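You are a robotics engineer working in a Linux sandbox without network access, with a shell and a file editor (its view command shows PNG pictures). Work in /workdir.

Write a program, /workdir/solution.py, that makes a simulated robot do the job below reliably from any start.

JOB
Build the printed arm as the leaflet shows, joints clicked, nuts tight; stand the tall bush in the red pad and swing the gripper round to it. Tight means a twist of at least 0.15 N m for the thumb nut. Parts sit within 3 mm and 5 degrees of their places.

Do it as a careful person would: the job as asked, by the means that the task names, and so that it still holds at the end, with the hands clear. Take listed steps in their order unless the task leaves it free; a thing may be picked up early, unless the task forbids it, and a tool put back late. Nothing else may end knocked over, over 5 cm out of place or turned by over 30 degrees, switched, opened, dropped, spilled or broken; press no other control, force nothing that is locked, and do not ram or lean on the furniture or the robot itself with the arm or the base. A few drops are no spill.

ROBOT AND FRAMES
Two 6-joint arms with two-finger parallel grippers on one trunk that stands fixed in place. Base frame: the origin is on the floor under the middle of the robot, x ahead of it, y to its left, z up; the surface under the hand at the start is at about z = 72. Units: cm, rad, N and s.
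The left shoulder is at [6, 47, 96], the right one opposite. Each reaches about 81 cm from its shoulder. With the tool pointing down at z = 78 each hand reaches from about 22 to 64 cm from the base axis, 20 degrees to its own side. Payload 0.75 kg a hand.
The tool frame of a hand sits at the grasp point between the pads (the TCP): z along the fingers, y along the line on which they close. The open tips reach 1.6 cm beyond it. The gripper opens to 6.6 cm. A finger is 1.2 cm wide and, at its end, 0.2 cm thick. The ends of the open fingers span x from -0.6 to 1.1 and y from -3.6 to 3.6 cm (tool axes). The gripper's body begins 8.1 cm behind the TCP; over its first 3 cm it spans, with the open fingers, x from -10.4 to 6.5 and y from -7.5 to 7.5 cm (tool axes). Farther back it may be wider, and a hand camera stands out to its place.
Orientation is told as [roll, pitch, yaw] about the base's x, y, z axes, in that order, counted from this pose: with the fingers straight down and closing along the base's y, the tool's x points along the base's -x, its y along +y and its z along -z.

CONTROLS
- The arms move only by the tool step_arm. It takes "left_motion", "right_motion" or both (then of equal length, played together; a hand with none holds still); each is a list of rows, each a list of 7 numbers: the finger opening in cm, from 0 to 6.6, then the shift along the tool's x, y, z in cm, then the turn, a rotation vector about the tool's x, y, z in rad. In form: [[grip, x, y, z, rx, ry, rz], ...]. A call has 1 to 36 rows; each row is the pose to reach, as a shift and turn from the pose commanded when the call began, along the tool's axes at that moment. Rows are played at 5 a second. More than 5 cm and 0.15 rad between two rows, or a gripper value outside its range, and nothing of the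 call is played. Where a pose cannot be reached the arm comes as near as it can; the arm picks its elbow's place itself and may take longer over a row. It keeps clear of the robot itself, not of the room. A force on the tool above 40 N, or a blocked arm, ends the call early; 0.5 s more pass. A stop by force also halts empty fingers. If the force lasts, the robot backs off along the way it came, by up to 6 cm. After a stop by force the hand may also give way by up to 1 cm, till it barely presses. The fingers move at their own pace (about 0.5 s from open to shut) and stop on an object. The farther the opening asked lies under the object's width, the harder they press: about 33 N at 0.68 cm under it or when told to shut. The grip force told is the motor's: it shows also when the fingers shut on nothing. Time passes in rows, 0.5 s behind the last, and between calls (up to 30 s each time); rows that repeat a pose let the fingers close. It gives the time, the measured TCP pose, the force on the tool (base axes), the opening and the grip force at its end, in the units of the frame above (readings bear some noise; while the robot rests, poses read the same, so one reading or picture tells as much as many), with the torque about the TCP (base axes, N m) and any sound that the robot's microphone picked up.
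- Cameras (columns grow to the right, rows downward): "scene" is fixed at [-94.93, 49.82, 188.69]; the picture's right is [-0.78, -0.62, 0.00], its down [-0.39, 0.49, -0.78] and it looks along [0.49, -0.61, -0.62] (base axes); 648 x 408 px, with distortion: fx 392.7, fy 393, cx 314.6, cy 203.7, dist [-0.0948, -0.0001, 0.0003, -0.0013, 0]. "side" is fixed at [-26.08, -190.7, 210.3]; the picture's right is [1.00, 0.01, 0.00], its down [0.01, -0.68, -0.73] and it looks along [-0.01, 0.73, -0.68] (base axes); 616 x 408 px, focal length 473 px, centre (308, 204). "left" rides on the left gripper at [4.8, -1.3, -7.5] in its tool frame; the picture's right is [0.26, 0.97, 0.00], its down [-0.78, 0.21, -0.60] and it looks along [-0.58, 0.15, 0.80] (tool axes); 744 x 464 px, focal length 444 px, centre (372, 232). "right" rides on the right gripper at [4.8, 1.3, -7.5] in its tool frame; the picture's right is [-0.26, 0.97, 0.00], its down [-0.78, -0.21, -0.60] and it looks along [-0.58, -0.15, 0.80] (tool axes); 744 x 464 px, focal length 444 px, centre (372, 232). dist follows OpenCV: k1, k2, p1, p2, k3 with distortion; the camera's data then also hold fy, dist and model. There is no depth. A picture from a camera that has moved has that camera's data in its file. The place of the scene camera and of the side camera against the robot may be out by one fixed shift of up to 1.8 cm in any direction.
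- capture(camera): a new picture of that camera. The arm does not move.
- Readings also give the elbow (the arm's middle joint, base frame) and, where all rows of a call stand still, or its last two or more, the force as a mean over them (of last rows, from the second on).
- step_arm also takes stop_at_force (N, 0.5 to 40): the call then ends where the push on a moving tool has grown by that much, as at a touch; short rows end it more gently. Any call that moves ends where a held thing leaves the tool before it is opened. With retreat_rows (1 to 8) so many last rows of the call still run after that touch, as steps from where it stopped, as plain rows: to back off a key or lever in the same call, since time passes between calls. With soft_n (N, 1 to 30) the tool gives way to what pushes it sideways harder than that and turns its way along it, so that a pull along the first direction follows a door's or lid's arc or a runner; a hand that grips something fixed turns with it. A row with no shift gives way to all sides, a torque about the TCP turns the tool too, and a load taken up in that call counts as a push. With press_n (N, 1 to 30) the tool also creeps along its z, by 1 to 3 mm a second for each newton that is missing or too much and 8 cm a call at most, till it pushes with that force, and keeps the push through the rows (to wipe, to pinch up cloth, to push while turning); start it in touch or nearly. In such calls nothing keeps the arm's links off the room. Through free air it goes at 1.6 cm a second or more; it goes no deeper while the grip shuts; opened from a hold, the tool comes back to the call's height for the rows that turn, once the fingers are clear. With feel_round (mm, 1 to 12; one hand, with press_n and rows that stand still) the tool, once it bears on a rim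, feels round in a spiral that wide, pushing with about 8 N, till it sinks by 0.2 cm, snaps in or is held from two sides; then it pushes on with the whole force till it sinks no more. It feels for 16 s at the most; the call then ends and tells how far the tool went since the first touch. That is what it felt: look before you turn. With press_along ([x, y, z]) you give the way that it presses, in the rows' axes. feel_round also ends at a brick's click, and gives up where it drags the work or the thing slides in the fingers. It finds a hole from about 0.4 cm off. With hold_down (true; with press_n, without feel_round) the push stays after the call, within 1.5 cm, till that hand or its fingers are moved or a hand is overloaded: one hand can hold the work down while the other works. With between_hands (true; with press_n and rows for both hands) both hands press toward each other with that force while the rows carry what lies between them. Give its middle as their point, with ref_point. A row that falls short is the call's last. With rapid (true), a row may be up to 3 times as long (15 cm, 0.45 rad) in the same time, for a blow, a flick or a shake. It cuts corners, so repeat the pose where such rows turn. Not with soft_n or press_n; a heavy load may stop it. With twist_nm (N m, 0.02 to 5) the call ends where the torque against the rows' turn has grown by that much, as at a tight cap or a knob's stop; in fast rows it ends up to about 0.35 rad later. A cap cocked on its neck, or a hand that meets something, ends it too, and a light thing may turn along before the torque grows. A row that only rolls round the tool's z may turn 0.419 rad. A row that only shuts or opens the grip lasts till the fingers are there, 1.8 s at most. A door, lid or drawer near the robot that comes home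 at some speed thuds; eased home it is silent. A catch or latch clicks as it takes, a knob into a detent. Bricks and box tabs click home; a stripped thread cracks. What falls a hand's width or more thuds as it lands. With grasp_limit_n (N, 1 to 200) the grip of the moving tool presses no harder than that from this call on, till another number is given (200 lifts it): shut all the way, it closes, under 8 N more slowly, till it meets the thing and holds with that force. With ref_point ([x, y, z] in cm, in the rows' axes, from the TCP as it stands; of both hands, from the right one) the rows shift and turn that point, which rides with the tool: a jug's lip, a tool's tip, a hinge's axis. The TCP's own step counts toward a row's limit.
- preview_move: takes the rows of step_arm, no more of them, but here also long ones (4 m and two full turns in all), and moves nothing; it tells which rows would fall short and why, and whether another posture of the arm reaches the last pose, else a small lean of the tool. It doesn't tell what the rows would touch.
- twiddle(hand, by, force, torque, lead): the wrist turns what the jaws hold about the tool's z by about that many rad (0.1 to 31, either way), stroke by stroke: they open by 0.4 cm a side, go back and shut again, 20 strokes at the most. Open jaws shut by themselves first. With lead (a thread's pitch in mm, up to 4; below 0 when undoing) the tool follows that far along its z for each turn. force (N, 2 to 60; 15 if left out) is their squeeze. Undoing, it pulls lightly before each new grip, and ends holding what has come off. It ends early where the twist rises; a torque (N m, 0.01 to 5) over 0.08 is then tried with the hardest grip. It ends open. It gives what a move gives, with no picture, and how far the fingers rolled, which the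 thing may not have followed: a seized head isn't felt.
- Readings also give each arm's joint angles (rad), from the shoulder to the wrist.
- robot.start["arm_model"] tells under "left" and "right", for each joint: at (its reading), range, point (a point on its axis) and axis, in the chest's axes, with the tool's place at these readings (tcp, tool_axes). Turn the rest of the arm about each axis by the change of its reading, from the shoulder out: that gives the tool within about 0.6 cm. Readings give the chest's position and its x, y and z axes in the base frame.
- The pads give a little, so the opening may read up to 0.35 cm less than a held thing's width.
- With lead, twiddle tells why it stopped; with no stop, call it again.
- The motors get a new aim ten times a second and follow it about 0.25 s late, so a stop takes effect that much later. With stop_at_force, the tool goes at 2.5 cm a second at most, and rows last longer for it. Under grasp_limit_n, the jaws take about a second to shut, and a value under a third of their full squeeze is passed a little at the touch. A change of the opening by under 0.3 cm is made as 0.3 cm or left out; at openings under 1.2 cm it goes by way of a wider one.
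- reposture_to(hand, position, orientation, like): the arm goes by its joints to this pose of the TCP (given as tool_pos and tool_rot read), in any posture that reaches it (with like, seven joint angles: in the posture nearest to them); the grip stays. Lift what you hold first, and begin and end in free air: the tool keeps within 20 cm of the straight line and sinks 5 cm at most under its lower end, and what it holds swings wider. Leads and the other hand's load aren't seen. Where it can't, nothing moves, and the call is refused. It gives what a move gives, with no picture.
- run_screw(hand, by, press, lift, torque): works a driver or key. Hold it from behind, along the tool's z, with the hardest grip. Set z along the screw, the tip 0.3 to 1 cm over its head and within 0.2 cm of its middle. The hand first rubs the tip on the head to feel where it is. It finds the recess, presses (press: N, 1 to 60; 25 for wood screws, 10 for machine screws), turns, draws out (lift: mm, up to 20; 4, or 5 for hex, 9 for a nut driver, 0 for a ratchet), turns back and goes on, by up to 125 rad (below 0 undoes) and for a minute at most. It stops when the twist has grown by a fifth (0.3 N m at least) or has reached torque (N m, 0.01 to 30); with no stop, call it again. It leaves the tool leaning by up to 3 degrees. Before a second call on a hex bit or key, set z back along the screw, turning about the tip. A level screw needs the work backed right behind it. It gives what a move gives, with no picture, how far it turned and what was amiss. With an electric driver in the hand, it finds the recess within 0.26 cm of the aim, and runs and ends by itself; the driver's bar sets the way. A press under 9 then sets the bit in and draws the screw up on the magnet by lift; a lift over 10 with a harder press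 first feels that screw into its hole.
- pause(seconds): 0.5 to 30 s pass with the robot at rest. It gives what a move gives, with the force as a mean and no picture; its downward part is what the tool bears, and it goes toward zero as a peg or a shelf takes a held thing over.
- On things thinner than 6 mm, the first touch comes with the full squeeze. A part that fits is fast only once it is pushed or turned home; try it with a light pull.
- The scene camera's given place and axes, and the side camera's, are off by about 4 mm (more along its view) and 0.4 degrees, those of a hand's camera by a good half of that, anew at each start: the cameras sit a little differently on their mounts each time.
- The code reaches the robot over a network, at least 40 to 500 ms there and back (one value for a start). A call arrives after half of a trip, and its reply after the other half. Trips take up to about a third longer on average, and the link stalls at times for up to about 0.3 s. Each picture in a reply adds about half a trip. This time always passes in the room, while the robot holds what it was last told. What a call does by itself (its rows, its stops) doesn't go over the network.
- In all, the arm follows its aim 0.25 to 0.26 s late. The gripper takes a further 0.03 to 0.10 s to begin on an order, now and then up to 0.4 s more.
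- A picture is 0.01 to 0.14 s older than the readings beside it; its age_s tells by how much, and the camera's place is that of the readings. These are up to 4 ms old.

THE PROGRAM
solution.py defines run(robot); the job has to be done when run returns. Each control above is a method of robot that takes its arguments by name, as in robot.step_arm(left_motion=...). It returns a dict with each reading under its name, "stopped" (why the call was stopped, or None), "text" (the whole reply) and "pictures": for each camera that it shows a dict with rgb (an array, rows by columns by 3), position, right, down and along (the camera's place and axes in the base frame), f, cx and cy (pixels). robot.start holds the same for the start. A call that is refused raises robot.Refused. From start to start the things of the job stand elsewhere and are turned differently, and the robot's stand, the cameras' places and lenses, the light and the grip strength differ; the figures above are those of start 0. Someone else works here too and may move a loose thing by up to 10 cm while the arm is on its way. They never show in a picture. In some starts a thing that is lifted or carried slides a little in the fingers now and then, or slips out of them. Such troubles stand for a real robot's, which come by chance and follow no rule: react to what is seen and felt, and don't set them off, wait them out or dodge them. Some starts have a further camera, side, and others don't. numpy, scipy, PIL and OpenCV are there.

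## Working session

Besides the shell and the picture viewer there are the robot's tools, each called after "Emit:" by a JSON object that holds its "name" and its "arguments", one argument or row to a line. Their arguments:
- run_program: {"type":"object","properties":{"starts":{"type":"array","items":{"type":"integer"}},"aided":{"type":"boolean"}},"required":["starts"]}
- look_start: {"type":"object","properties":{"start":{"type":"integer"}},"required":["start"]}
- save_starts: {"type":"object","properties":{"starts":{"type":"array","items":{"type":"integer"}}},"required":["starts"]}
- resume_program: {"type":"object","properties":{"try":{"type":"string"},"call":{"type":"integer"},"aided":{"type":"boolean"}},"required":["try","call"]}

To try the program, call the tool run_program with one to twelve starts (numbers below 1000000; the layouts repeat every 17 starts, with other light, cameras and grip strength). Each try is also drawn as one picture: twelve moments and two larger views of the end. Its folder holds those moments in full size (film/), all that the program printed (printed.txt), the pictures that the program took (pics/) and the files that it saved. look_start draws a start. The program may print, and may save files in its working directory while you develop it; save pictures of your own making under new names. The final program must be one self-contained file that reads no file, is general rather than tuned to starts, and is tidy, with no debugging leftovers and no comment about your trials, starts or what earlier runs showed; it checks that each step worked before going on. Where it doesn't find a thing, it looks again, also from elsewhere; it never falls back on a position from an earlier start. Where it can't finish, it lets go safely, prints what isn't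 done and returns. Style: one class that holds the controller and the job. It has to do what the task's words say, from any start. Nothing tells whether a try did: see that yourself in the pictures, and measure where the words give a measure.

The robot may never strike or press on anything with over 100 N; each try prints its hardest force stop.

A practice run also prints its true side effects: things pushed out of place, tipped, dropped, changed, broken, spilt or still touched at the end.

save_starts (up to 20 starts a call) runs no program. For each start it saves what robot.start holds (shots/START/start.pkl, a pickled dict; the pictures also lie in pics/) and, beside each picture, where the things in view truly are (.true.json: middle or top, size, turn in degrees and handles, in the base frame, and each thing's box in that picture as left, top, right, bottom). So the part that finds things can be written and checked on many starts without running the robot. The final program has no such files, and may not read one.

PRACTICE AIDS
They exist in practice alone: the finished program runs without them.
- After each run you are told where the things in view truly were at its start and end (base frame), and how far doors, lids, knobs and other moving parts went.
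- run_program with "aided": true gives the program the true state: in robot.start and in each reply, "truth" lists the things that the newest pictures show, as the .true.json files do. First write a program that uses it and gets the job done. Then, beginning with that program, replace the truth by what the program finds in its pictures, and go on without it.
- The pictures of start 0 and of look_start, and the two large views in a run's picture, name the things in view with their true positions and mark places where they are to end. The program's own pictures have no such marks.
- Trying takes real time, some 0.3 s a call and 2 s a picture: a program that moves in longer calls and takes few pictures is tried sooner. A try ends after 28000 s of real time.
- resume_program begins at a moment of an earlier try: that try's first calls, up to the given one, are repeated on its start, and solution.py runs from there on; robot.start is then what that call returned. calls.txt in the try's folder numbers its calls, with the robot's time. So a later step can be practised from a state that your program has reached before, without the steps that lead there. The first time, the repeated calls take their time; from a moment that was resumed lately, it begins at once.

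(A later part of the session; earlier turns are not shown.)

```bash
cd /workdir; ls; wc src/*.py; cat src/p1.py
```

```text
crop.py
dev
lab.py
mont.py
pics
runs
shots
solution.py
src
start0
v
  352  2219 16416 src/p1.py
  164  1218  8766 src/p2.py
  516  3437 25182 total
"""Build the printed arm, stand the bush in the red pad and swing the gripper round to it.

Units are cm, rad and N. A pose is a 4x4 matrix; a twist is a shift and a turn, six numbers.
One Kalman filter holds the poses of all things and the errors of both arms. It is fed by
matching the edges of solid models in the pictures of the two hand cameras.
"""
from functools import lru_cache
from itertools import product
from types import SimpleNamespace as Record

import cv2
import numpy as np
from numpy.linalg import norm
from scipy.spatial import ConvexHull
from scipy.spatial.transform import Rotation

X, Y, Z = np.eye(3)
HERE = np.eye(4)
PI = np.pi
TABLE = 72.0
OPEN = 6.6
OTHER = {"left": "right", "right": "left"}


# ------------------------------------------------------------------ rigid motions

def turn(vector):
    pose = np.eye(4)
    pose[:3, :3] = cv2.Rodrigues(np.asarray(vector, float))[0]
    return pose


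def shift(x=0.0, y=0.0, z=0.0):
    pose = np.eye(4)
    pose[:3, 3] = x, y, z
    return pose


def frame(x, y, z, origin):
    pose = shift(*origin)
    pose[:3, :3] = Rotation.from_matrix(np.array([x, y, z]).T).as_matrix()
    return pose


def inverse(pose):
    return np.linalg.inv(pose)


def carry(pose, points):
    """Points moved by one pose, or by each of a stack of poses."""
    origin = pose[..., None, :3, 3] if pose.ndim > 2 else pose[:3, 3]
    return np.asarray(points, float) @ np.swapaxes(pose[..., :3, :3], -1, -2) + origin


def pose_of(twist):
    return shift(*twist[:3]) @ turn(twist[3:])


def twist_of(pose):
    return np.r_[pose[:3, 3], Rotation.from_matrix(pose[:3, :3]).as_rotvec()]


def adjoint(pose):
    """The matrix that takes a twist in a pose's own axes to the frame that the pose counts from."""
    axes = pose[:3, :3]
    return np.block([[axes, np.cross(pose[:3, 3], axes.T).T], [np.zeros((3, 3)), axes]])


def blend(first, last, share):
    return first @ pose_of(share * twist_of(inverse(first) @ last))


def bearing(vector):
    return np.arctan2(vector[1], vector[0])


def wrap(angle):
    return (angle + PI) % (2 * PI) - PI


def unit(vectors):
    return vectors / (norm(vectors, axis=-1, keepdims=True) + 1e-12)


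def thin(items, most):
    """At most so many of the items, evenly picked."""
    return items if len(items) <= most else items[np.linspace(0, len(items) - 1, most).astype(int)]


# ------------------------------------------------------------------ solids

def rounded(*circles):
    """The outline round circles (x, y, radius) that are given anticlockwise."""
    circles = np.array(circles, float)
    gap = np.roll(circles, -1, 0) - circles
    normal = np.arctan2(gap[:, 1], gap[:, 0]) - np.arccos(-gap[:, 2] / np.hypot(gap[:, 0], gap[:, 1]))
    points = []
    for (x, y, radius), start, end in zip(circles, np.roll(normal, 1), normal):
        span = (end - start) % (2 * PI)
        angles = start + np.linspace(0, span, int(span / 0.27) + 2 if radius else 1)
        points += [(x + radius * np.cos(a), y + radius * np.sin(a)) for a in angles]
    return np.array(points)


def box(x0, x1, y0, y1, r=0.0):
    return rounded((x1 - r, y0 + r, r), (x1 - r, y1 - r, r), (x0 + r, y1 - r, r), (x0 + r, y0 + r, r))


def disc(x, y, radius, flat=None):
    """A circle; with flat, a D that is cut off so far above its middle."""
    if flat is None:
        angles = np.arange(20) * PI / 10
    else:
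        cut = np.arccos(flat / radius)
        angles = PI / 2 + np.linspace(cut, 2 * PI - cut, 16)
    return np.c_[x + radius * np.cos(angles), y + radius * np.sin(angles)]


def block(xs, ys, zs):
    return list(product(xs, ys, zs))


def spread(start, end, spacing):
    count = max(1, round(norm(end - start) / spacing))
    return start + (np.arange(count)[:, None] + 0.5) / count * (end - start)


def edge(start, end, first, second, smooth=False, pose=HERE):
    """Rows along an edge: point, direction, the normals of its two faces, and whether it is smooth."""
    start, end = carry(pose, [start, end])
    points = spread(start, end, 0.17)
    rest = np.r_[unit(end - start), pose[:3, :3] @ first, pose[:3, :3] @ second, smooth]
    return np.c_[points, np.tile(rest, (len(points), 1))]


def sides(outline, level):
    """The start, end and outward normal of each side of an outline that lies at a level."""
    ring = np.c_[outline, np.full(len(outline), level)]
    ahead = np.roll(ring, -1, 0)
    return ring, ahead, np.cross(unit(ahead - ring), Z)


def solid(prisms=(), holes=(), plain=(), hulls=(), marks=()):
    """A rigid body of convex pieces.

    prisms are (outline, bottom, top[, pose]); their edges are looked for in pictures, and so are
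    the rims of holes (outline, level, side) and the marks (start, end, normal). plain prisms and
    hulls (lists of corners) only take up room.
    """
    pieces, edges = [np.array(corners, float) for corners in hulls], [np.zeros((0, 13))]
    for number, (outline, bottom, top, *pose) in enumerate([*prisms, *plain]):
        pose = pose[0] if pose else HERE
        (low, low_next, normals), (high, high_next, _) = sides(outline, bottom), sides(outline, top)
        pieces.append(carry(pose, np.r_[low, high]))
        for i, normal in enumerate(normals if number < len(prisms) else ()):
            edges += [edge(low[i], low_next[i], -Z, normal, False, pose),
                      edge(high[i], high_next[i], Z, normal, False, pose),
                      edge(low[i], high[i], normals[i - 1], normal, normals[i - 1] @ normal > 0.9, pose)]
    planes, skin = [], []
    for corners in pieces:
        hull = ConvexHull(corners)
        planes.append(hull.equations[np.unique(hull.equations.round(4) + 0.0, axis=0, return_index=True)[1]])
        pairs = {tuple(sorted(pair)) for a, b, c in hull.simplices for pair in ((a, b), (b, c), (a, c))}
        skin += [corners] + [spread(corners[a], corners[b], 0.3) for a, b in sorted(pairs)]
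    corners, skin = np.concatenate(pieces), np.concatenate(skin)
    centre = (corners.min(0) + corners.max(0)) / 2
    radius = norm(corners - centre, axis=1).max()
    grid = np.floor(skin / np.clip(radius / 12, 0.3, 1.0))
    body = Record(pieces=pieces, corners=corners, centre=centre, radius=radius, planes=np.concatenate(planes),
                  starts=np.cumsum([0] + [len(p) for p in planes[:-1]]),
                  skin=skin[np.unique(grid, axis=0, return_index=True)[1]])
    edges = np.concatenate(edges)
    rims = [edge(a, b, side * Z, side * Z) for outline, level, side in holes for a, b, _ in zip(*sides(outline, level))]
    lines = [edge(a, b, normal, normal) for a, b, normal in marks]
    body.edges = np.concatenate([edges[real_edges(body, edges)], *rims, *lines])
    return body


def real_edges(body, edges):
    """False for the seams between pieces and for edges that are buried."""
    point, first, second = edges[:, :3], 0.03 * edges[:, 6:9], 0.03 * edges[:, 9:12]
    square = (np.abs(np.sum(first * second, 1)) < 2e-4)[:, None]
    steps = first - second * square, second - first * square, first + second
    a, b, c = (distance(body, point + step) < -1e-3 for step in steps)
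    return ~(a | b) | (c & (a != b))


def distance(body, points):
    """A lower bound of each point's distance from a body; below zero inside it."""
    heights = points @ body.planes[:, :3].T + body.planes[:, 3]
    return np.maximum.reduceat(heights, body.starts, axis=-1).min(-1)


def gaps(first, poses, second, enough):
    """The room between two bodies for a stack of poses of the first in the second's frame."""
    room = np.full(len(poses), float(enough))
    for body, other, placed in ((first, second, poses), (second, first, inverse(poses))):
        near = np.flatnonzero(distance(other, carry(placed, [body.centre])[:, 0]) < body.radius + enough)
        points = carry(placed[near], body.skin)
        low, high = other.corners.min(0) - enough, other.corners.max(0) + enough
        which, index = np.nonzero(np.all((points > low) & (points < high), -1))
        np.minimum.at(room, near[which], distance(other, points[which, index]))
    return room


def hides(body, points, eye, margin=0.0):
    """Whether a body stands between the eye and each point; all count in the body's frame."""
    hidden = np.zeros(len(points), bool)
    sight = unit(points - eye)
    near = np.flatnonzero(norm(np.cross(sight, body.centre - eye), axis=1) < body.radius + margin)
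    height = points[near] @ body.planes[:, :3].T + body.planes[:, 3] - margin
    rise = body.planes[:, :3] @ eye + body.planes[:, 3] - margin - height
    crossing = -height / np.where(np.abs(rise) < 1e-9, 1e-9, rise)
    enter = np.maximum.reduceat(np.where(rise < 0, crossing, -np.inf), body.starts, axis=1)
    leave = np.minimum.reduceat(np.where(rise >= 0, crossing, np.inf), body.starts, axis=1)
    least = 0.06 / norm(eye - points[near], axis=1, keepdims=True)
    hidden[near] = np.any(np.maximum(enter, least) < np.minimum(leave, 1), 1)
    return hidden


def outline_from(body, eye, most):
    """The edge rows of a body that show from a point in its frame."""
    edges = body.edges
    sight = unit(eye - edges[:, :3])
    first, second = np.sum(sight * edges[:, 6:9], 1) > 0, np.sum(sight * edges[:, 9:12], 1) > 0
    facing = np.where(edges[:, 12] > 0, first != second, first | second)
    edges = thin(edges[facing & (np.abs(np.sum(sight * edges[:, 3:6], 1)) < 0.95)], most)
    return edges[~hides(body, edges[:, :3] + 0.008 * (edges[:, 6:9] + edges[:, 9:12]), eye)]


# ------------------------------------------------------------------ pictures

HUES = {"table": (0, 0), "cream": (0.26, 0), "grey": (0.22, 0.18), "blue": (-0.22, 0.7),
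        "orange": (0.8, -0.58), "brass": (0.42, -0.95), "red": (1.3, 0.15), "olive": (0.1, -0.7)}


def view_of(picture):
    """A picture made ready for matching: its edges, and its colours judged against the table's."""
    smooth = cv2.GaussianBlur(np.asarray(picture["rgb"], np.float32), (0, 0), 0.9)
    gx, gy = (cv2.Scharr(smooth, cv2.CV_32F, *order, scale=1 / 32) for order in ((1, 0), (0, 1)))
    tensor = np.dstack([np.einsum("ijk,ijk->ij", a, b) for a, b in ((gx, gx), (gx, gy), (gy, gy))])
    return Record(smooth=smooth, tensor=tensor, field=None, colours=None, focus=picture["f"],
                  grain=max(0.6, float(np.sqrt(np.median(tensor[::3, ::3, 0] + tensor[::3, ::3, 2])))),
                  centre=np.array([picture["cx"], picture["cy"]]) - 0.5, size=np.array(smooth.shape[1::-1]),
                  told=frame(picture["right"], picture["down"], picture["along"], picture["position"]))


def colours_of(view):
    """A mask for each colour that the parts have."""
    if view.colours is None:
        light = view.smooth + 4
        hue = np.log(light[..., ::2] / light[..., 1:2])
        green = np.all(np.abs(hue - [-0.25, -0.17]) < [0.14, 0.14], -1) & (light[..., 1] > 50)
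        enough = green.sum() > 3000
        hue -= np.median(hue[green], 0) if enough else np.float32([-0.23, -0.16])
        level = np.median(light[..., 1][green]) if enough else 135
        nearest = np.argmin([(hue[..., 0] - a) ** 2 + (hue[..., 1] - b) ** 2 for a, b in HUES.values()], 0)
        masks = {name: nearest == number for number, name in enumerate(HUES)}
        dull = masks["table"] | masks["grey"] | masks["cream"]
        masks["black"] = (masks["grey"] & (light[..., 1] < 0.7 * level)) | (dull & (light[..., 1] < 0.3 * level))
        masks["cream"] |= light[..., 0] > 240
        masks["brass"] |= masks["olive"]
        masks["metal"] = masks["grey"] | masks["black"] | masks["brass"] | (light[..., 0] > 240)
        masks["grey"] = (masks["grey"] & (light[..., 1] > 0.35 * level)) | (light[..., 2] > 240)
        view.colours = masks
    return view.colours


def project(view, points):
    """The pixels of points that are given in the camera's frame."""
    return view.centre + view.focus * points[..., :2] / np.maximum(points[..., 2:], 0.1)


def within(view, pixels, border=3):
    return np.all((pixels > border) & (pixels < view.size - 1 - border), -1)


def sample(view, image, pixels, *layer):
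    column, row = np.moveaxis(np.clip(pixels + 0.5, 0, view.size - 1).astype(int), -1, 0)
    return image[(*layer, row, column)]


def contrast(view, tensor, nx, ny):
    """How steep the picture is across a normal, and how clearly that is an edge (0 to 1)."""
    across = np.maximum(tensor[..., 0] * nx * nx + 2 * tensor[..., 1] * nx * ny + tensor[..., 2] * ny * ny, 0)
    along = np.maximum(tensor[..., 0] + tensor[..., 2] - across, 0)
    strength = np.maximum(np.sqrt(across) - 1.5 * np.sqrt(along) - 1.2 * view.grain, 0)
    return np.sqrt(across), strength / (strength + 3 * view.grain + 2)


def nearness(view, pixels, normals):
    """For each pixel, whether an edge with about that normal runs close by (0 to 1)."""
    if view.field is None:
        layers = [contrast(view, view.tensor, float(np.cos(a)), float(np.sin(a)))[1] for a in np.arange(8) * PI / 8]
        view.field = np.array([cv2.GaussianBlur(cv2.dilate(a, np.ones((3, 3))), (0, 0), 1.5) for a in layers])
    layer = np.round(np.arctan2(normals[..., 1], normals[..., 0]) * 8 / PI).astype(int) % 8
    return sample(view, view.field, pixels, layer)


def match(view, pixels, normals, blur):
    """For each edge point, how far off along its normal the picture's edge is, and a weight."""
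    steps = np.arange(-int(2.5 * blur) - 2, int(2.5 * blur) + 3.0)
    places = (pixels[:, None] + steps[:, None] * normals[:, None]).astype(np.float32)
    tensor = cv2.remap(view.tensor, places, None, cv2.INTER_LINEAR, borderMode=cv2.BORDER_REPLICATE)
    steep, clear = contrast(view, tensor, normals[:, :1], normals[:, 1:])
    before, here, after = steep[:, :-2], steep[:, 1:-1], steep[:, 2:]
    peak = (here >= before) & (here > after)
    offsets = steps[1:-1] + peak * 0.5 * (before - after) / np.minimum(before - 2 * here + after, -1e-6)
    likely = peak * clear[:, 1:-1] * np.exp(-0.5 * (offsets / blur) ** 2)
    best = np.argmax(likely, 1)[:, None]
    return np.take_along_axis(offsets, best, 1)[:, 0], np.take_along_axis(likely, best, 1)[:, 0]


def edge_terms(view, pose, edges):
    """Pixels and normals of the edges of a body at a pose in the camera's frame, and how far
    each would move along its normal for a twist of the body in its own axes."""
    points = carry(pose, edges[:, :3])
    plane = np.cross(points, edges[:, 3:6] @ pose[:3, :3].T)
    plane /= norm(plane[:, :2], axis=1, keepdims=True) + 1e-9
    pull = (plane * view.focus / np.maximum(points[:, 2:], 1)) @ pose[:3, :3]
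    return project(view, points), plane[:, :2], np.c_[pull, np.cross(edges[:, :3], pull)]


def evidence(view, pose, edges, blur):
    """What a picture says of a twist of a body: information, pull, and how well the edges fit."""
    pixels, normals, rates = edge_terms(view, pose, edges)
    offsets, weights = match(view, pixels, normals, blur)
    weighted = rates.T * weights * 2 / (blur ** 2 * (1 + len(edges) / 60))
    middle = carry(pose, edges[:, :3].mean(0))
    axes = adjoint(inverse(pose) @ shift(*middle))
    floor = axes * np.square([0.01, 0.01, 0.003 * middle[2], 0.004, 0.004, 0.002]) @ axes.T
    damping = inverse(np.eye(6) + weighted @ rates @ floor)
    return damping @ weighted @ rates, damping @ weighted @ offsets, weights.mean()


def best_twist(view, pose, edges, doubt):
    """Searches the three ways in which a body's outline is most in doubt; gives a twist and its merit."""
    pixels, normals, rates = edge_terms(view, pose, thin(edges, 90))
    values, vectors = np.linalg.eigh(doubt)
    root = vectors * np.sqrt(np.maximum(values, 0))
    _, sizes, ways = np.linalg.svd(rates @ root / np.sqrt(len(rates)), full_matrices=False)
    counts = np.minimum(np.ceil(3 * sizes[:3] / 1.8), [40, 30, 5]).astype(int)
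    grid = np.array(np.meshgrid(*[np.linspace(-3, 3, 2 * n + 1) for n in counts])).reshape(3, -1).T
    grid = grid[norm(grid, axis=1) < 3.3]
    points = thin(edges, 90)[:, :3]
    flows = np.array([project(view, carry(pose @ pose_of(0.01 * root @ way), points)) - pixels for way in ways[:3]])
    moved = pixels.astype(np.float32) + np.tensordot(grid.astype(np.float32), 100 * flows.astype(np.float32), 1)
    merit = np.where(within(view, moved), nearness(view, moved, normals), 0.2).mean(1)
    best = np.argmax(merit - 0.008 * np.sum(grid ** 2, 1))
    return root @ ways[:3].T @ grid[best], merit[best]
```

```bash
cd /workdir; cat src/p2.py; ls dev runs runs/004_start0/pics shots | head -150
```

```text
# ------------------------------------------------------------------ the robot

UPPER_ARM, FOREARM, HAND, ELBOW_SET = 30.594, 30.0, 19.97, 0.1974
TIP = np.array([0.34, 0.0, 1.61])
LOWEST = np.array([-2.9, -1.7, 0.42, -2.95, 0.2, -2.95])
HIGHEST = np.array([2.9, 1.15, 3.0, 2.95, 2.1, 2.95])
JAW_HULLS = [block((-0.15, 0.83), (0, 0.25), [1.61]) + block((-2.25, 2.05), (0.56, 2.72), [-4.3]),
             block((-2.25, 2.3), (0.5, 2.7), [-4.3]) + block((-2.9, 2.8), (0.5, 2.9), (-5.2, -8.1))]
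JAW_LINES = [((-0.14, 0, 1.614), (0.83, 0, 1.614)), ((-0.14, 0, 1.614), (-1.784, 0.441, -3)),
             ((0.83, 0.25, 1.614), (1.778, 2.179, -3))]
PLATFORM = solid(hulls=[block((10, 21), (-64, 64), (74, 84))])
LINK = solid(hulls=[block((-3.2, 3.2), (-3.2, 3.2), (-FOREARM, 3.2))])


def spins(angles, axis):
    poses = np.tile(HERE, (len(angles), 1, 1))
    poses[:, :3, :3] = Rotation.from_rotvec(np.outer(angles, axis)).as_matrix()
    return poses


def chain(shoulder, joints):
    """For a stack of joint angles, the frames behind each of the six joints, and the tool's."""
    q = np.atleast_2d(joints).T
    waist = shift(*shoulder) @ spins(q[0], Z)
    upper = waist @ spins(q[1] + ELBOW_SET, Y)
    elbow = upper @ shift(z=UPPER_ARM) @ spins(q[2] - ELBOW_SET, Y)
    fore = elbow @ shift(z=FOREARM) @ spins(q[3], Z)
    wrist = fore @ spins(q[4], Y)
    hand = wrist @ spins(q[5], Z)
    return waist, upper, elbow, fore, wrist, hand, hand @ shift(z=HAND)


def forward(shoulder, joints):
    return chain(shoulder, joints)[-1][0]


def jacobian(shoulder, joints):
    """The twist in the base frame for a turn of each joint, as columns."""
    frames = [pose[0] for pose in chain(shoulder, joints)]
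    axes = [pose[:3, column] for pose, column in zip(frames, (2, 1, 1, 2, 1, 2))]
    return np.array([np.r_[np.cross(pose[:3, 3], axis), axis] for pose, axis in zip(frames, axes)]).T


def backward(shoulder, pose, like=None):
    """The joint angles for a pose of the tool, with the wrist bent the way it is in like."""
    x, y, z = pose[:3, 3] - HAND * pose[:3, 2] - shoulder
    span = np.clip(norm([x, y, z]), 10, UPPER_ARM + FOREARM - 1e-3)
    lean, waist = np.arctan2(np.hypot(x, y), z), np.arctan2(y, x)
    upper = lean - np.arccos((UPPER_ARM ** 2 + span ** 2 - FOREARM ** 2) / (2 * UPPER_ARM * span))
    fore = lean + np.arccos((FOREARM ** 2 + span ** 2 - UPPER_ARM ** 2) / (2 * FOREARM * span))
    rest = (turn(waist * Z) @ turn(fore * Y))[:3, :3].T @ pose[:3, :3]
    wrist = np.array([bearing(rest[:, 2]), np.arccos(np.clip(rest[2, 2], -1, 1)), np.arctan2(rest[2, 1], -rest[2, 0])])
    if like is not None:
        both = [like[3:] + wrap(angles - like[3:]) for angles in (wrist, wrist * [1, -1, 1] + [PI, 0, PI])]
        wrist = min(both, key=lambda angles: norm(angles - like[3:]))
    return np.r_[waist, upper - ELBOW_SET, fore - upper + ELBOW_SET, wrist]


def slack(joints):
    """How far the nearest joint is from its limit, from full stretch or from a straight wrist."""
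    return min(np.min(joints - LOWEST), np.min(HIGHEST - joints))


def pointing(azimuth, tilt, roll=0.0):
    """The tool's axes when it leans from straight down toward an azimuth; unrolled, the camera is below."""
    return turn(azimuth * Z) @ turn((PI - tilt) * Y) @ turn(roll * Z)


@lru_cache(maxsize=None)
def jaws(opening):
    both = [np.array([1, side, 1]) for side in (1, -1)]
    lines = [(*(np.add(line, Y * opening / 2) * mirror), -Z) for line in JAW_LINES for mirror in both]
    return solid(hulls=[np.add(hull, Y * opening / 2) * mirror for hull in JAW_HULLS for mirror in both], marks=lines)


@lru_cache(maxsize=None)
def palm(hand):
    side = 1.3 if hand == "right" else -1.3
    bracket = [(x, y, z) for x, z in ((-9, -9.4), (-10.6, -11.8), (-6, -15), (-2, -14.6), (-2, -12)) for y in (-3, 3)]
    return solid(hulls=[block((-2.4, 2.4), (-7.5, 7.5), (-10.4, -7.9)), block((-3.2, 3.2), (-3.2, 3.2), (-20, -10)),
                        block((2.4, 6.5), (side - 1.2, side + 1.2), (-9.5, -7.2)), bracket])


# ------------------------------------------------------------------ the things

FRONT = turn(X * PI / 2)
PAD = (7.13, -11.71)


def pegs(level):
    return [(disc(-0.9, 0, 0.5), level, level + 1.13), (disc(1.0, 0, 0.35), level, level + 1.13)]


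def link(root, end, x, y, peg):
    return solid([(rounded((0, 0, root), (x, y, end)), 0, 1.2), (disc(x, y, 0.49, 0.31), 1.2, peg)],
                 [(disc(0, 0, 0.525, 0.33), level, side) for level, side in ((1.2, 1), (0, -1))])


def bracket_walls():
    spans = [((1.9, 3.1), (-2.6, -2.0), 5.4), ((1.9, 3.1), (-1.44, 2.6), 5.4),
             ((2.55, 3.1), (-2.0, -1.44), 5.4), ((1.9, 2.55), (-2.0, -1.44), 3.6)]
    return [(box(*sorted(np.multiply(xs, side)), *ys), 0, top) for xs, ys, top in spans for side in (1, -1)]


def kind(body, colour, count=1, rests=(HERE,), spot=None, round_=False):
    """A sort of thing. It is sought by the colour at its spot, in the ways that it can rest on the table."""
    main = body.pieces[0]
    core = np.concatenate([(piece + piece.mean(0)) / 2 for piece in body.pieces if np.ptp(piece, axis=0).min() > 0.8] or [main])
    spot = spot or (main.mean(0), colour)
    return Record(body=body, colour=colour, count=count, rests=rests, spot=spot, round=round_, core=thin(core, 40))


CORNERS = list(product((-7.5, 4.6), (-2.8, 2.8)))
NUT = solid([(disc(0, 0, 1.07), 0.4, 1.4)], [(disc(0, 0, 0.32), 1.4, 1)], [(disc(0, 0, 0.8), 0, 0.4)])
KINDS = {
    "stand": kind(solid(
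        [(box(-9, 6, -3.85, 3.85), -1.53, -1), (box(-9, 6, -3.85, 3.85), -11.95, -11.43),
         (disc(*PAD, 1.9), -11.6, -11.17), (rounded((*PAD, 2.2), (4.67, -3.18, 1.24)), -11.95, -11.6),
         (disc(0, 0, 1.72), -8.9, -4.35)],
        [(disc(*PAD, 1.165), -11.17, 1)] + [(disc(x, y, 0.41), -0.95, 1) for x, y in CORNERS],
        [(disc(0, 0, 1.85), -4.35, -1.53)] + [(disc(x, y, 0.8), -11.43, -1.53) for x, y in CORNERS]),
        "metal", rests=[shift(z=11.95)], spot=((*PAD, -11.17), "red")),
    "hub": kind(solid(
        [(rounded((3.7, 0, 1), (0, 0, 2.3), (-3.7, 0, 1), (0, -1e-4, 2.3)), -0.82, 0),
         (disc(3.7, 0, 0.25), 0, 2.2), (disc(-3.7, 0, 0.25), 0, 2.2), (disc(0, -1.75, 0.25), 0, 0.97)]), "metal"),
    "leaflet": kind(solid(
        hulls=[block((-18.8, 18.8), (0, 18.7), [0]) + block((-18.8, 18.8), [13], [26.6])],
        marks=[((-18.8, 0, 0), (18.8, 0, 0), -Y)] + [((x, 0, 0), (x, 6.5, 13.3), -Y) for x in (-18.8, 18.8)]),
        "grey", spot=((0, 0, 0), None)),
    "foot": kind(solid(
        [(box(-4.85, 4.85, -2.26, 2.26, 1.3), 0, 1.2), *pegs(1.2)],
        [(hole, level, side) for hole in (disc(3.7, 0, 0.335), disc(-3.7, 0, 0.335), disc(0, -1.75, 0.3))
         for level, side in ((1.2, 1), (0, -1))]), "cream"),
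    "column": kind(solid(
        [(box(-1.9, 1.9, -1.2, 1.2), 0, 8), *pegs(8)], [(disc(-0.9, 0, 0.53), 0, -1), (disc(1, 0, 0.38), 0, -1)]), "cream"),
    "bracket": kind(solid(
        [(box(-1.9, 1.9, -2.6, 2.6), 0, 1.76), *bracket_walls(),
         (disc(2.5, 0.42, 0.25), 5.4, 7.25), (disc(-2.5, 0.42, 0.25), 5.4, 7.25)]), "cream"),
    "motor": kind(solid(
        [(disc(0, 0, 1.85), -2.85, 0, FRONT), (disc(0, 0, 1.72), -6.83, -2.85, FRONT),
         (box(-2.5, 2.5, 0.1, 1.85), 0, 0.5, FRONT), (box(-1.85, 1.85, -1.8, 0.1), 0, 0.5, FRONT),
         (disc(0, 0, 0.79), 0.5, 1.49, FRONT), (disc(0, 0, 0.49, 0.31), 1.49, 2.54, FRONT)]),
        "metal", rests=[shift(z=1.88) @ turn(-0.025 * X)], spot=((0, -1, 0), "brass")),
    "clamp": kind(solid(
        [(box(-3.4, 3.4, -1.09, 1.09, 0.6), 0, 1)],
        [(disc(x, 0, 0.365), level, side) for x in (2.5, -2.5) for level, side in ((1, 1), (0, -1))]), "blue"),
    "brass nut": kind(NUT, "brass", 2, round_=True),
    "black nut": kind(NUT, "black", 2, round_=True),
    "upper arm": kind(link(2.0, 1.4, 9.5, -2, 3.12), "cream"),
    "forearm": kind(link(1.5, 1.2, 2.5, -12.2, 2.2), "cream"),
    "cap": kind(solid([(disc(0, 0, 1.2), 0, 1.32)]), "blue", round_=True),
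    "body": kind(solid(
        [(rounded((0, 0, 1.2), (-2.5, -1.4, 0.39), (-2.5, -2.6, 0.39), (2.5, -2.6, 0.39), (2.5, -1.4, 0.39)), 0, 1.2),
         (disc(2.1, -2, 0.39, 0.2), 1.2, 2.22), (disc(-2.1, -2, 0.39, 0.2), 1.2, 2.22)],
        [(disc(0, 0, 0.525, 0.33), level, side) for level, side in ((1.2, 1), (0, -1))]), "orange"),
    "finger": kind(solid(
        [(rounded((0, 0, 0.79), (-0.2, -6.24, 0.15), (0.2, -6.24, 0.15)), 0, 1.2)],
        [(disc(0, 0, 0.43, 0.235), level, side) for level, side in ((1.2, 1), (0, -1))]), "black", 2),
    "bush": kind(solid([(disc(0, 0, 1.055), 0, 3.58)], [(disc(0, 0, 0.615), 3.58, 1)]), "grey", round_=True),
}
KINDS["leaflet"].core = np.array([(x, 0.49 * z, z) for x in np.linspace(-18, 18, 9) for z in (0.7, 6)])
HUB_START = turn(0.262 * Z)


dev:
ba.py
ba0.pkl
ba1.pkl
ba2.pkl
ba3.pkl
camu.py
du.py
e3.py
e4.py
e5.py
geo.py
hand_try.py
lib0.py
models0.py
plot.py
t1.py
t10.py
t11.py
t12.py
t13.py
t2.py
t3.py
t4.py
t5.py
t6.py
t7.py
t8.py
t9.py

runs:
002_start2
003_start0
004_start0
005_start0
006_start1
007_start0
007_start20
008_start0

runs/004_start0/pics:
000_left.json
000_left.png
000_right.json
000_right.png
000_scene.json
000_scene.png
000_side.json
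000_side.png
004_right.json
004_right.png
006_right.json
006_right.png
009_right.json
009_right.png
011_right.json
011_right.png
014_right.json
014_right.png
016_right.json
016_right.png
019_right.json
019_right.png
021_right.json
021_right.png
024_right.json
024_right.png
026_right.json
026_right.png
029_right.json
029_right.png
031_right.json
031_right.png

shots:
0
1
10
11
12
13
14
15
16
2
3
4
5
6
7
8
9
```

```bash
cd /workdir; cat mont.py crop.py; cat dev/lib0.py; cat dev/e5.py; cat dev/du.py; ls shots/0 shots/0/pics; cat shots/0/pics/*scene.true.json | head -c 3500
```

```text
import sys,cv2,numpy as np
def mont(ims,cols,out=None,scale=1.0):
    ims=[cv2.imread(i) if isinstance(i,str) else i for i in ims]
    if scale!=1: ims=[cv2.resize(i,None,fx=scale,fy=scale,interpolation=cv2.INTER_CUBIC if scale>1 else cv2.INTER_AREA) for i in ims]
    h=max(i.shape[0] for i in ims);w=max(i.shape[1] for i in ims)
    rows=(len(ims)+cols-1)//cols
    M=np.zeros((rows*h,cols*w,3),np.uint8)
    for k,i in enumerate(ims):
        if i.ndim==2:i=cv2.cvtColor(i,cv2.COLOR_GRAY2BGR)
        M[k//cols*h:k//cols*h+i.shape[0],k%cols*w:k%cols*w+i.shape[1]]=i
    if out: cv2.imwrite(out,M)
    return M
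if __name__=='__main__':
    mont(sys.argv[4:],int(sys.argv[2]),sys.argv[1],float(sys.argv[3]))
import sys,cv2
from mont import mont
# out cols scale file:x0,y0,x1,y1 ...
ims=[]
for a in sys.argv[4:]:
    f,b=a.split(':');x0,y0,x1,y1=map(int,b.split(','));ims.append(cv2.imread(f)[y0:y1,x0:x1])
mont(ims,int(sys.argv[2]),sys.argv[1],float(sys.argv[3]))
import numpy as np, cv2, json, pickle, time
from scipy.spatial.transform import Rotation as Rot
D0=np.diag([-1.,1,-1])
def rpy2R(r): return Rot.from_euler('xyz',r).as_matrix()@D0
def R2rpy(R): return Rot.from_matrix(R@D0).as_euler('xyz')
def Rz(a): return Rot.from_euler('z',a).as_matrix()
def Ry(a): return Rot.from_euler('y',a).as_matrix()
def Rx(a): return Rot.from_euler('x',a).as_matrix()
class B:
    def __init__(s,robot):
        s.r=robot; s.last=robot.start; s.cmd={}; s.g={}; s.log=[]
        for h in('left','right'):
            s.cmd[h]=s.meas(h); s.g[h]=6.6
    def meas(s,h): return np.array(s.last[h+'_tool_pos']),rpy2R(s.last[h+'_tool_rot'])
    def rows(s,h,p,R,g=None,v=3.0,w=0.12,hold=0):
        p0,R0=s.cmd[h]; g=s.g[h] if g is None else g
        d=R0.T@(np.array(p)-p0); rv=Rot.from_matrix(R0.T@R).as_rotvec()
        n=int(max(1,np.ceil(np.linalg.norm(d)/v),np.ceil(np.linalg.norm(rv)/w)))
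        return [[g,*(d*k/n),*(rv*k/n)] for k in list(range(1,n+1))+[n]*hold]
    def move(s,h,p,R=None,g=None,v=3.0,w=0.12,hold=0,**k):
        R=s.cmd[h][1] if R is None else R
        rows=s.rows(h,p,R,g,v,w,hold)
        rows=[[float(x) for x in r] for r in rows]
        s.last=s.r.step_arm(**{h+'_motion':rows},**k)
        s.cmd[h]=(np.array(p,float),R)
        if g is not None: s.g[h]=g
        return s.last
    def cap(s,h):
        r=s.r.capture(camera=h); return r['pictures'][h]
L1,L2,L3,OFF=30.594,30.0,19.97,0.1974
def shoulder(h): return np.array([6.,47. if h=='left' else -47.,96.])
def fk(h,q):
    sg=-1 if h=='left' else 1
    A=Rz(sg*q[0]); e=shoulder(h)+A@Ry(q[1]+OFF)@[0,0,L1]
    F=A@Ry(q[1]+q[3]); w=e+F@[0,0,L2]
    T=F@Rz(sg*q[4])@Ry(q[5])@Rz(sg*q[6])
    return w+T@[0,0,L3],T,e,w
def ik(h,p,R,flip=False):
    sg=-1 if h=='left' else 1
    w=np.array(p)-R[:,2]*L3-shoulder(h); d=np.linalg.norm(w)
    if d>L1+L2-0.05: return None
    yaw=np.arctan2(w[1],w[0]); a=np.arctan2(np.hypot(w[0],w[1]),w[2])
    a1=a-np.arccos((L1**2+d*d-L2**2)/(2*L1*d)); a2=a+np.arccos((L2**2+d*d-L1**2)/(2*L2*d))
    M=(Rz(yaw)@Ry(a2)).T@R
    r1,pt,r2=Rot.from_matrix(M).as_euler('ZYZ')
    if flip: r1,pt,r2=(r1+2*np.pi)%(2*np.pi)-np.pi,-pt,(r2+2*np.pi)%(2*np.pi)-np.pi
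    return np.array([sg*yaw,a1-OFF,0,a2-a1+OFF,sg*r1,pt,sg*r2])
def camaxes(h):
    sy=1 if h=='right' else -1
    a=np.array([-0.58,-0.15*sy,0.80]);r=np.array([-0.26*sy,0.97,0]);a/=np.linalg.norm(a);r-=a*(a@r);r/=np.linalg.norm(r);d=np.cross(a,r)
    return np.array([4.8,1.3*sy,-7.5]),np.stack([r,d,a],1)
def tilted(az,tilt,roll=0.): return Rz(az)@Ry(-tilt)@D0@Rz(roll)
def lookpose(h,P,dist,az,tilt,roll=0.,uv=(0,-0.1)):
    c,C=camaxes(h); R=tilted(az,tilt,roll); d=np.array([uv[0],uv[1],1.]);d/=np.linalg.norm(d)
    return np.array(P)-R@(c+C@d*dist),R
def visit(b,h,P,dist,daz,tilt,roll=0.,uv=(0,-0.12),up=0):
    d=np.array(P)-shoulder(h); az=np.arctan2(d[1],d[0])+daz
    p,R=lookpose(h,P,dist,az,tilt,roll,uv)
    q=ik(h,p,R)
    if q is None or q[3]<0.35: print('unreach',h,P,daz,tilt); return
    if b is None: print(h,P,p.round(1),q.round(2)); return
    if up: 
        b.move(h,np.r_[b.cmd[h][0][:2],up]); b.move(h,np.r_[p[:2],up],R)
    r=b.move(h,p,R,hold=2)
    t=time.time();b.cap(h)
    print(h,P,p.round(2),r[h+'_tool_pos'],r['stopped'],r['t'])
def run(robot):
    np.set_printoptions(linewidth=200,suppress=True,precision=1)
    b=B(robot); h='left'; p,R=np.array((50,9,93.)),tilted(-1.0,.75)
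    b.move(h,p,R,hold=2); q0=ik(h,p,R); J=[0,1,3,4,5,6]; L=[]
    def rep(tag):
        pm,Rm=b.meas(h);q=ik(h,pm,Rm);L.append((tag,ik(h,*b.cmd[h]),q,b.last['t']))
        print(tag,b.last['t'],'mrad',1e3*(q-q0)[J],'mm',10*(pm-p),b.last[h+'_force'])
    rep('start')
    for k in range(4): b.last=robot.pause(seconds=3);rep('pause')
    for k in range(6): b.move(h,p,R);rep('zero')
    for k in range(4): b.move(h,p,R,hold=10);rep('zero10')
    for k in range(30):
        b.move(h,*fk(h,q0+np.array([1,0,0,0,0,0,0])*0.0005*(k+1))[:2]);rep('w%.1f'%(.5*k+.5))
    for k in range(8):
        b.move(h,p+[0,0,3],R);b.move(h,p,R,v=1);rep('down')
    for k in range(8):
        b.move(h,p+[0,0,3],R);b.move(h,p,R,v=.2);rep('slow')
    for k in range(8):
        b.move(h,p+[0,0,3],R);b.move(h,p,R,v=.5,stop_at_force=30);rep('sf')
    pickle.dump(L,open('fr.pkl','wb'))
import json,sys,pickle
sys.path.insert(0,'/workdir')
from geo import *
from mont import mont
def load(p):
    c=json.load(open(p+'.json')); c['rgb']=cv2.imread(p+'.png')[:,:,::-1].copy()
    v=View(c); T=np.eye(4); T[:3,:3]=Rotation.from_matrix(np.array([c['right'],c['down'],c['along']]).T).as_matrix(); T[:3,3]=c['position']; v.cam=T; v.name=p.split('/')[-1]
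    return v
def draw(v,items,S=2,crop=None,pad=25):
    im=cv2.resize(v.rgb[:,:,::-1].copy(),None,fx=S,fy=S,interpolation=cv2.INTER_CUBIC); allp=[]
    for sh,T in items:
        i,n=v.edges_of(sh,T,[(s,t,0) for s,t in items if s is not sh]); px=v.pixels(carry(T,sh.edges[i,:3])); allp.append(px)
        if not len(px): continue
        o,w=v.match(px,n,1.0)
        for p,ww in zip(px,w): cv2.circle(im,tuple(np.round(((p+.5)*S-.5)*16).astype(int)),12,(255,0,255) if ww>.25 else (0,255,255),-1,cv2.LINE_AA,4)
    if crop:
        a=np.concatenate(allp)
        if len(a):
            lo=np.maximum(a.min(0)-pad,0).astype(int)*S;hi=(a.max(0)+pad).astype(int)*S; im=im[lo[1]:hi[1],lo[0]:hi[0]].copy()
    cv2.putText(im,v.name,(3,12),0,0.45,(0,255,255),1)
    return im
def tile(ims,out,W=1800):
    rows=[];cur=[];w=0
    for i in ims:
        if w+i.shape[1]>W and cur: rows.append(cur);cur=[];w=0
        cur.append(i);w+=i.shape[1]
    rows.append(cur); H=sum(max(i.shape[0] for i in r) for r in rows); W=max(sum(i.shape[1] for i in r) for r in rows)
    M=np.zeros((H,W,3),np.uint8);y=0
    for r in rows:
        x=0
        for i in r: M[y:y+i.shape[0],x:x+i.shape[1]]=i;x+=i.shape[1]
        y+=max(i.shape[0] for i in r)
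    cv2.imwrite(out,M)
shots/0:
pics
start.pkl

shots/0/pics:
000_left.json
000_left.png
000_left.true.json
000_right.json
000_right.png
000_right.true.json
000_scene.json
000_scene.png
000_scene.true.json
000_side.json
000_side.png
000_side.true.json
{"time_s": 0.0, "things": [{"name": "arm foot", "centre": [55.3, 15.9, 73.2], "size": [9.7, 4.5, 2.5], "yaw": -66.0, "tilt": 0, "foot_top_z": [72.0, 74.5], "box": [80, 235, 102, 254]}, {"name": "gear motor", "centre": [43.8, 7.7, 73.9], "size": [5.0, 3.7, 9.6], "yaw": -120.0, "tilt": 89, "foot_top_z": [71.8, 75.9], "box": [113, 233, 127, 252]}, {"name": "motor clamp", "centre": [31.3, -3.5, 72.5], "size": [6.8, 2.2, 1.0], "yaw": -93.0, "tilt": 0, "foot_top_z": [72.0, 73.0], "box": [152, 238, 168, 251]}, {"name": "tall bush", "centre": [29.1, -19.5, 73.8], "size": [2.1, 2.1, 3.6], "yaw": -100.0, "tilt": 0, "foot_top_z": [72.0, 75.6], "box": [189, 221, 195, 227]}, {"name": "arm column", "centre": [63.6, 7.4, 76.6], "size": [3.8, 2.4, 9.3], "yaw": -106.0, "tilt": 0, "foot_top_z": [72.0, 81.3], "box": [91, 210, 102, 231]}, {"name": "shoulder bracket", "centre": [67.9, 16.5, 75.6], "size": [6.2, 5.2, 7.3], "yaw": -92.0, "tilt": 0, "foot_top_z": [72.0, 79.3], "box": [64, 218, 86, 241]}, {"name": "upper arm", "centre": [55.1, -27.5, 73.6], "size": [12.9, 5.4, 3.3], "yaw": -90.0, "tilt": 0, "foot_top_z": [72.0, 75.3], "box": [161, 188, 186, 204]}, {"name": "forearm", "centre": [48.8, -25.5, 73.2], "size": [5.2, 14.9, 2.4], "yaw": -12.0, "tilt": 0, "foot_top_z": [72.0, 74.4], "box": [163, 193, 191, 212]}, {"name": "elbow cap", "centre": [32.5, -13.1, 72.7], "size": [2.4, 2.4, 1.4], "yaw": -96.0, "tilt": 0, "foot_top_z": [72.0, 73.4], "box": [174, 228, 180, 234]}, {"name": "gripper body", "centre": [38.9, -21.4, 73.2], "size": [5.8,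 4.2, 2.4], "yaw": -101.0, "tilt": 0, "foot_top_z": [72.0, 74.4], "box": [178, 212, 191, 222]}, {"name": "gripper finger", "centre": [37.1, -28.5, 72.6], "size": [1.6, 7.2, 1.2], "yaw": -93.0, "tilt": 0, "foot_top_z": [72.0, 73.2], "box": [192, 206, 203, 214]}, {"name": "gripper finger", "centre": [37.1, -32.9, 72.6], "size": [1.6, 7.2, 1.2], "yaw": -78.0, "tilt": 0, "foot_top_z": [72.0, 73.2], "box": [198, 202, 206, 207]}, {"name": "thumb nut", "centre": [40.7, 29.3, 72.7], "size": [2.2, 2.2, 1.4], "yaw": 143.0, "tilt": 0, "foot_top_z": [72.0, 73.4], "box": [74, 276, 81, 282]}, {"name": "thumb nut", "centre": [35.4, 8.6, 72.7], "size": [2.2, 2.2, 1.4], "yaw": -177.0, "tilt": 0, "foot_top_z": [72.0, 73.4], "box": [127, 253, 133, 259]}, {"name": "thumb nut", "centre": [41.4, 22.0, 72.7], "size": [2.2, 2.2, 1.4], "yaw": -163.0, "tilt": 0, "foot_top_z": [72.0, 73.4], "box": [90, 264, 96, 270]}, {"name": "thumb nut", "centre": [35.8, 20.8, 72.7], "size": [2.2, 2.2, 1.4], "yaw": -177.0, "tilt": 0, "foot_top_z": [72.0, 73.4], "box": [100, 269, 106, 275]}]}
```

View /workdir/start0/pics/000_scene.png

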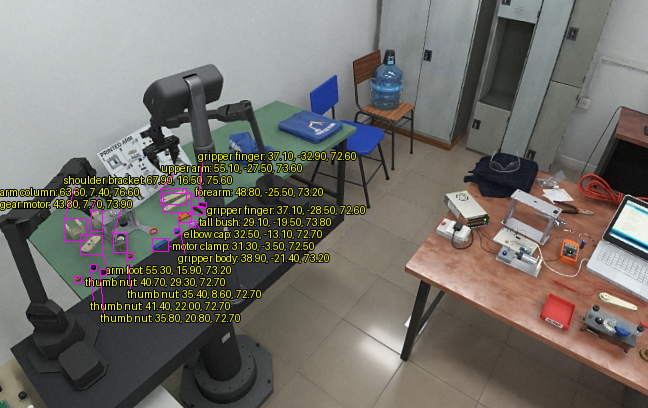

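```bash
cd /workdir; ls runs/005_start0/pics | head -80; ls runs/006_start1/pics | wc -l; ls runs/007_start0/pics | wc -l; ls runs/007_start20/pics | wc -l; ls runs/008_start0; ls v | head -100
```

```text
000_left.json
000_left.png
000_right.json
000_right.png
000_scene.json
000_scene.png
000_side.json
000_side.png
005_right.json
005_right.png
007_right.json
007_right.png
010_right.json
010_right.png
012_right.json
012_right.png
015_right.json
015_right.png
020_right.json
020_right.png
022_right.json
022_right.png
025_right.json
025_right.png
027_right.json
027_right.png
030_right.json
030_right.png
032_right.json
032_right.png
035_right.json
035_right.png
037_right.json
037_right.png
040_right.json
040_right.png
043_right.json
043_right.png
045_right.json
045_right.png
048_right.json
048_right.png
051_right.json
051_right.png
054_right.json
054_right.png
056_right.json
056_right.png
059_right.json
059_right.png
061_right.json
061_right.png
064_right.json
064_right.png
066_right.json
066_right.png
073_left.json
073_left.png
075_left.json
075_left.png
078_left.json
078_left.png
083_left.json
083_left.png
085_left.json
085_left.png
088_left.json
088_left.png
090_left.json
090_left.png
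093_left.json
093_left.png
095_left.json
095_left.png
097_left.json
097_left.png
100_left.json
100_left.png
102_left.json
102_left.png
48
8
8
calls.txt
film
film.png
fr.pkl
pics
printed.txt
solution.py
a.png
b.png
c.png
```

```bash
cd /workdir; python mont.py v/a.png 3 0.85 runs/004_start0/pics/{004,006,009,011,014,016,019,021,024}_right.png; python mont.py v/b.png 2 1 start0/pics/000_left.png start0/pics/000_right.png shots/0/pics/000_left.png shots/0/pics/000_right.png
```

```text
(no output)
```

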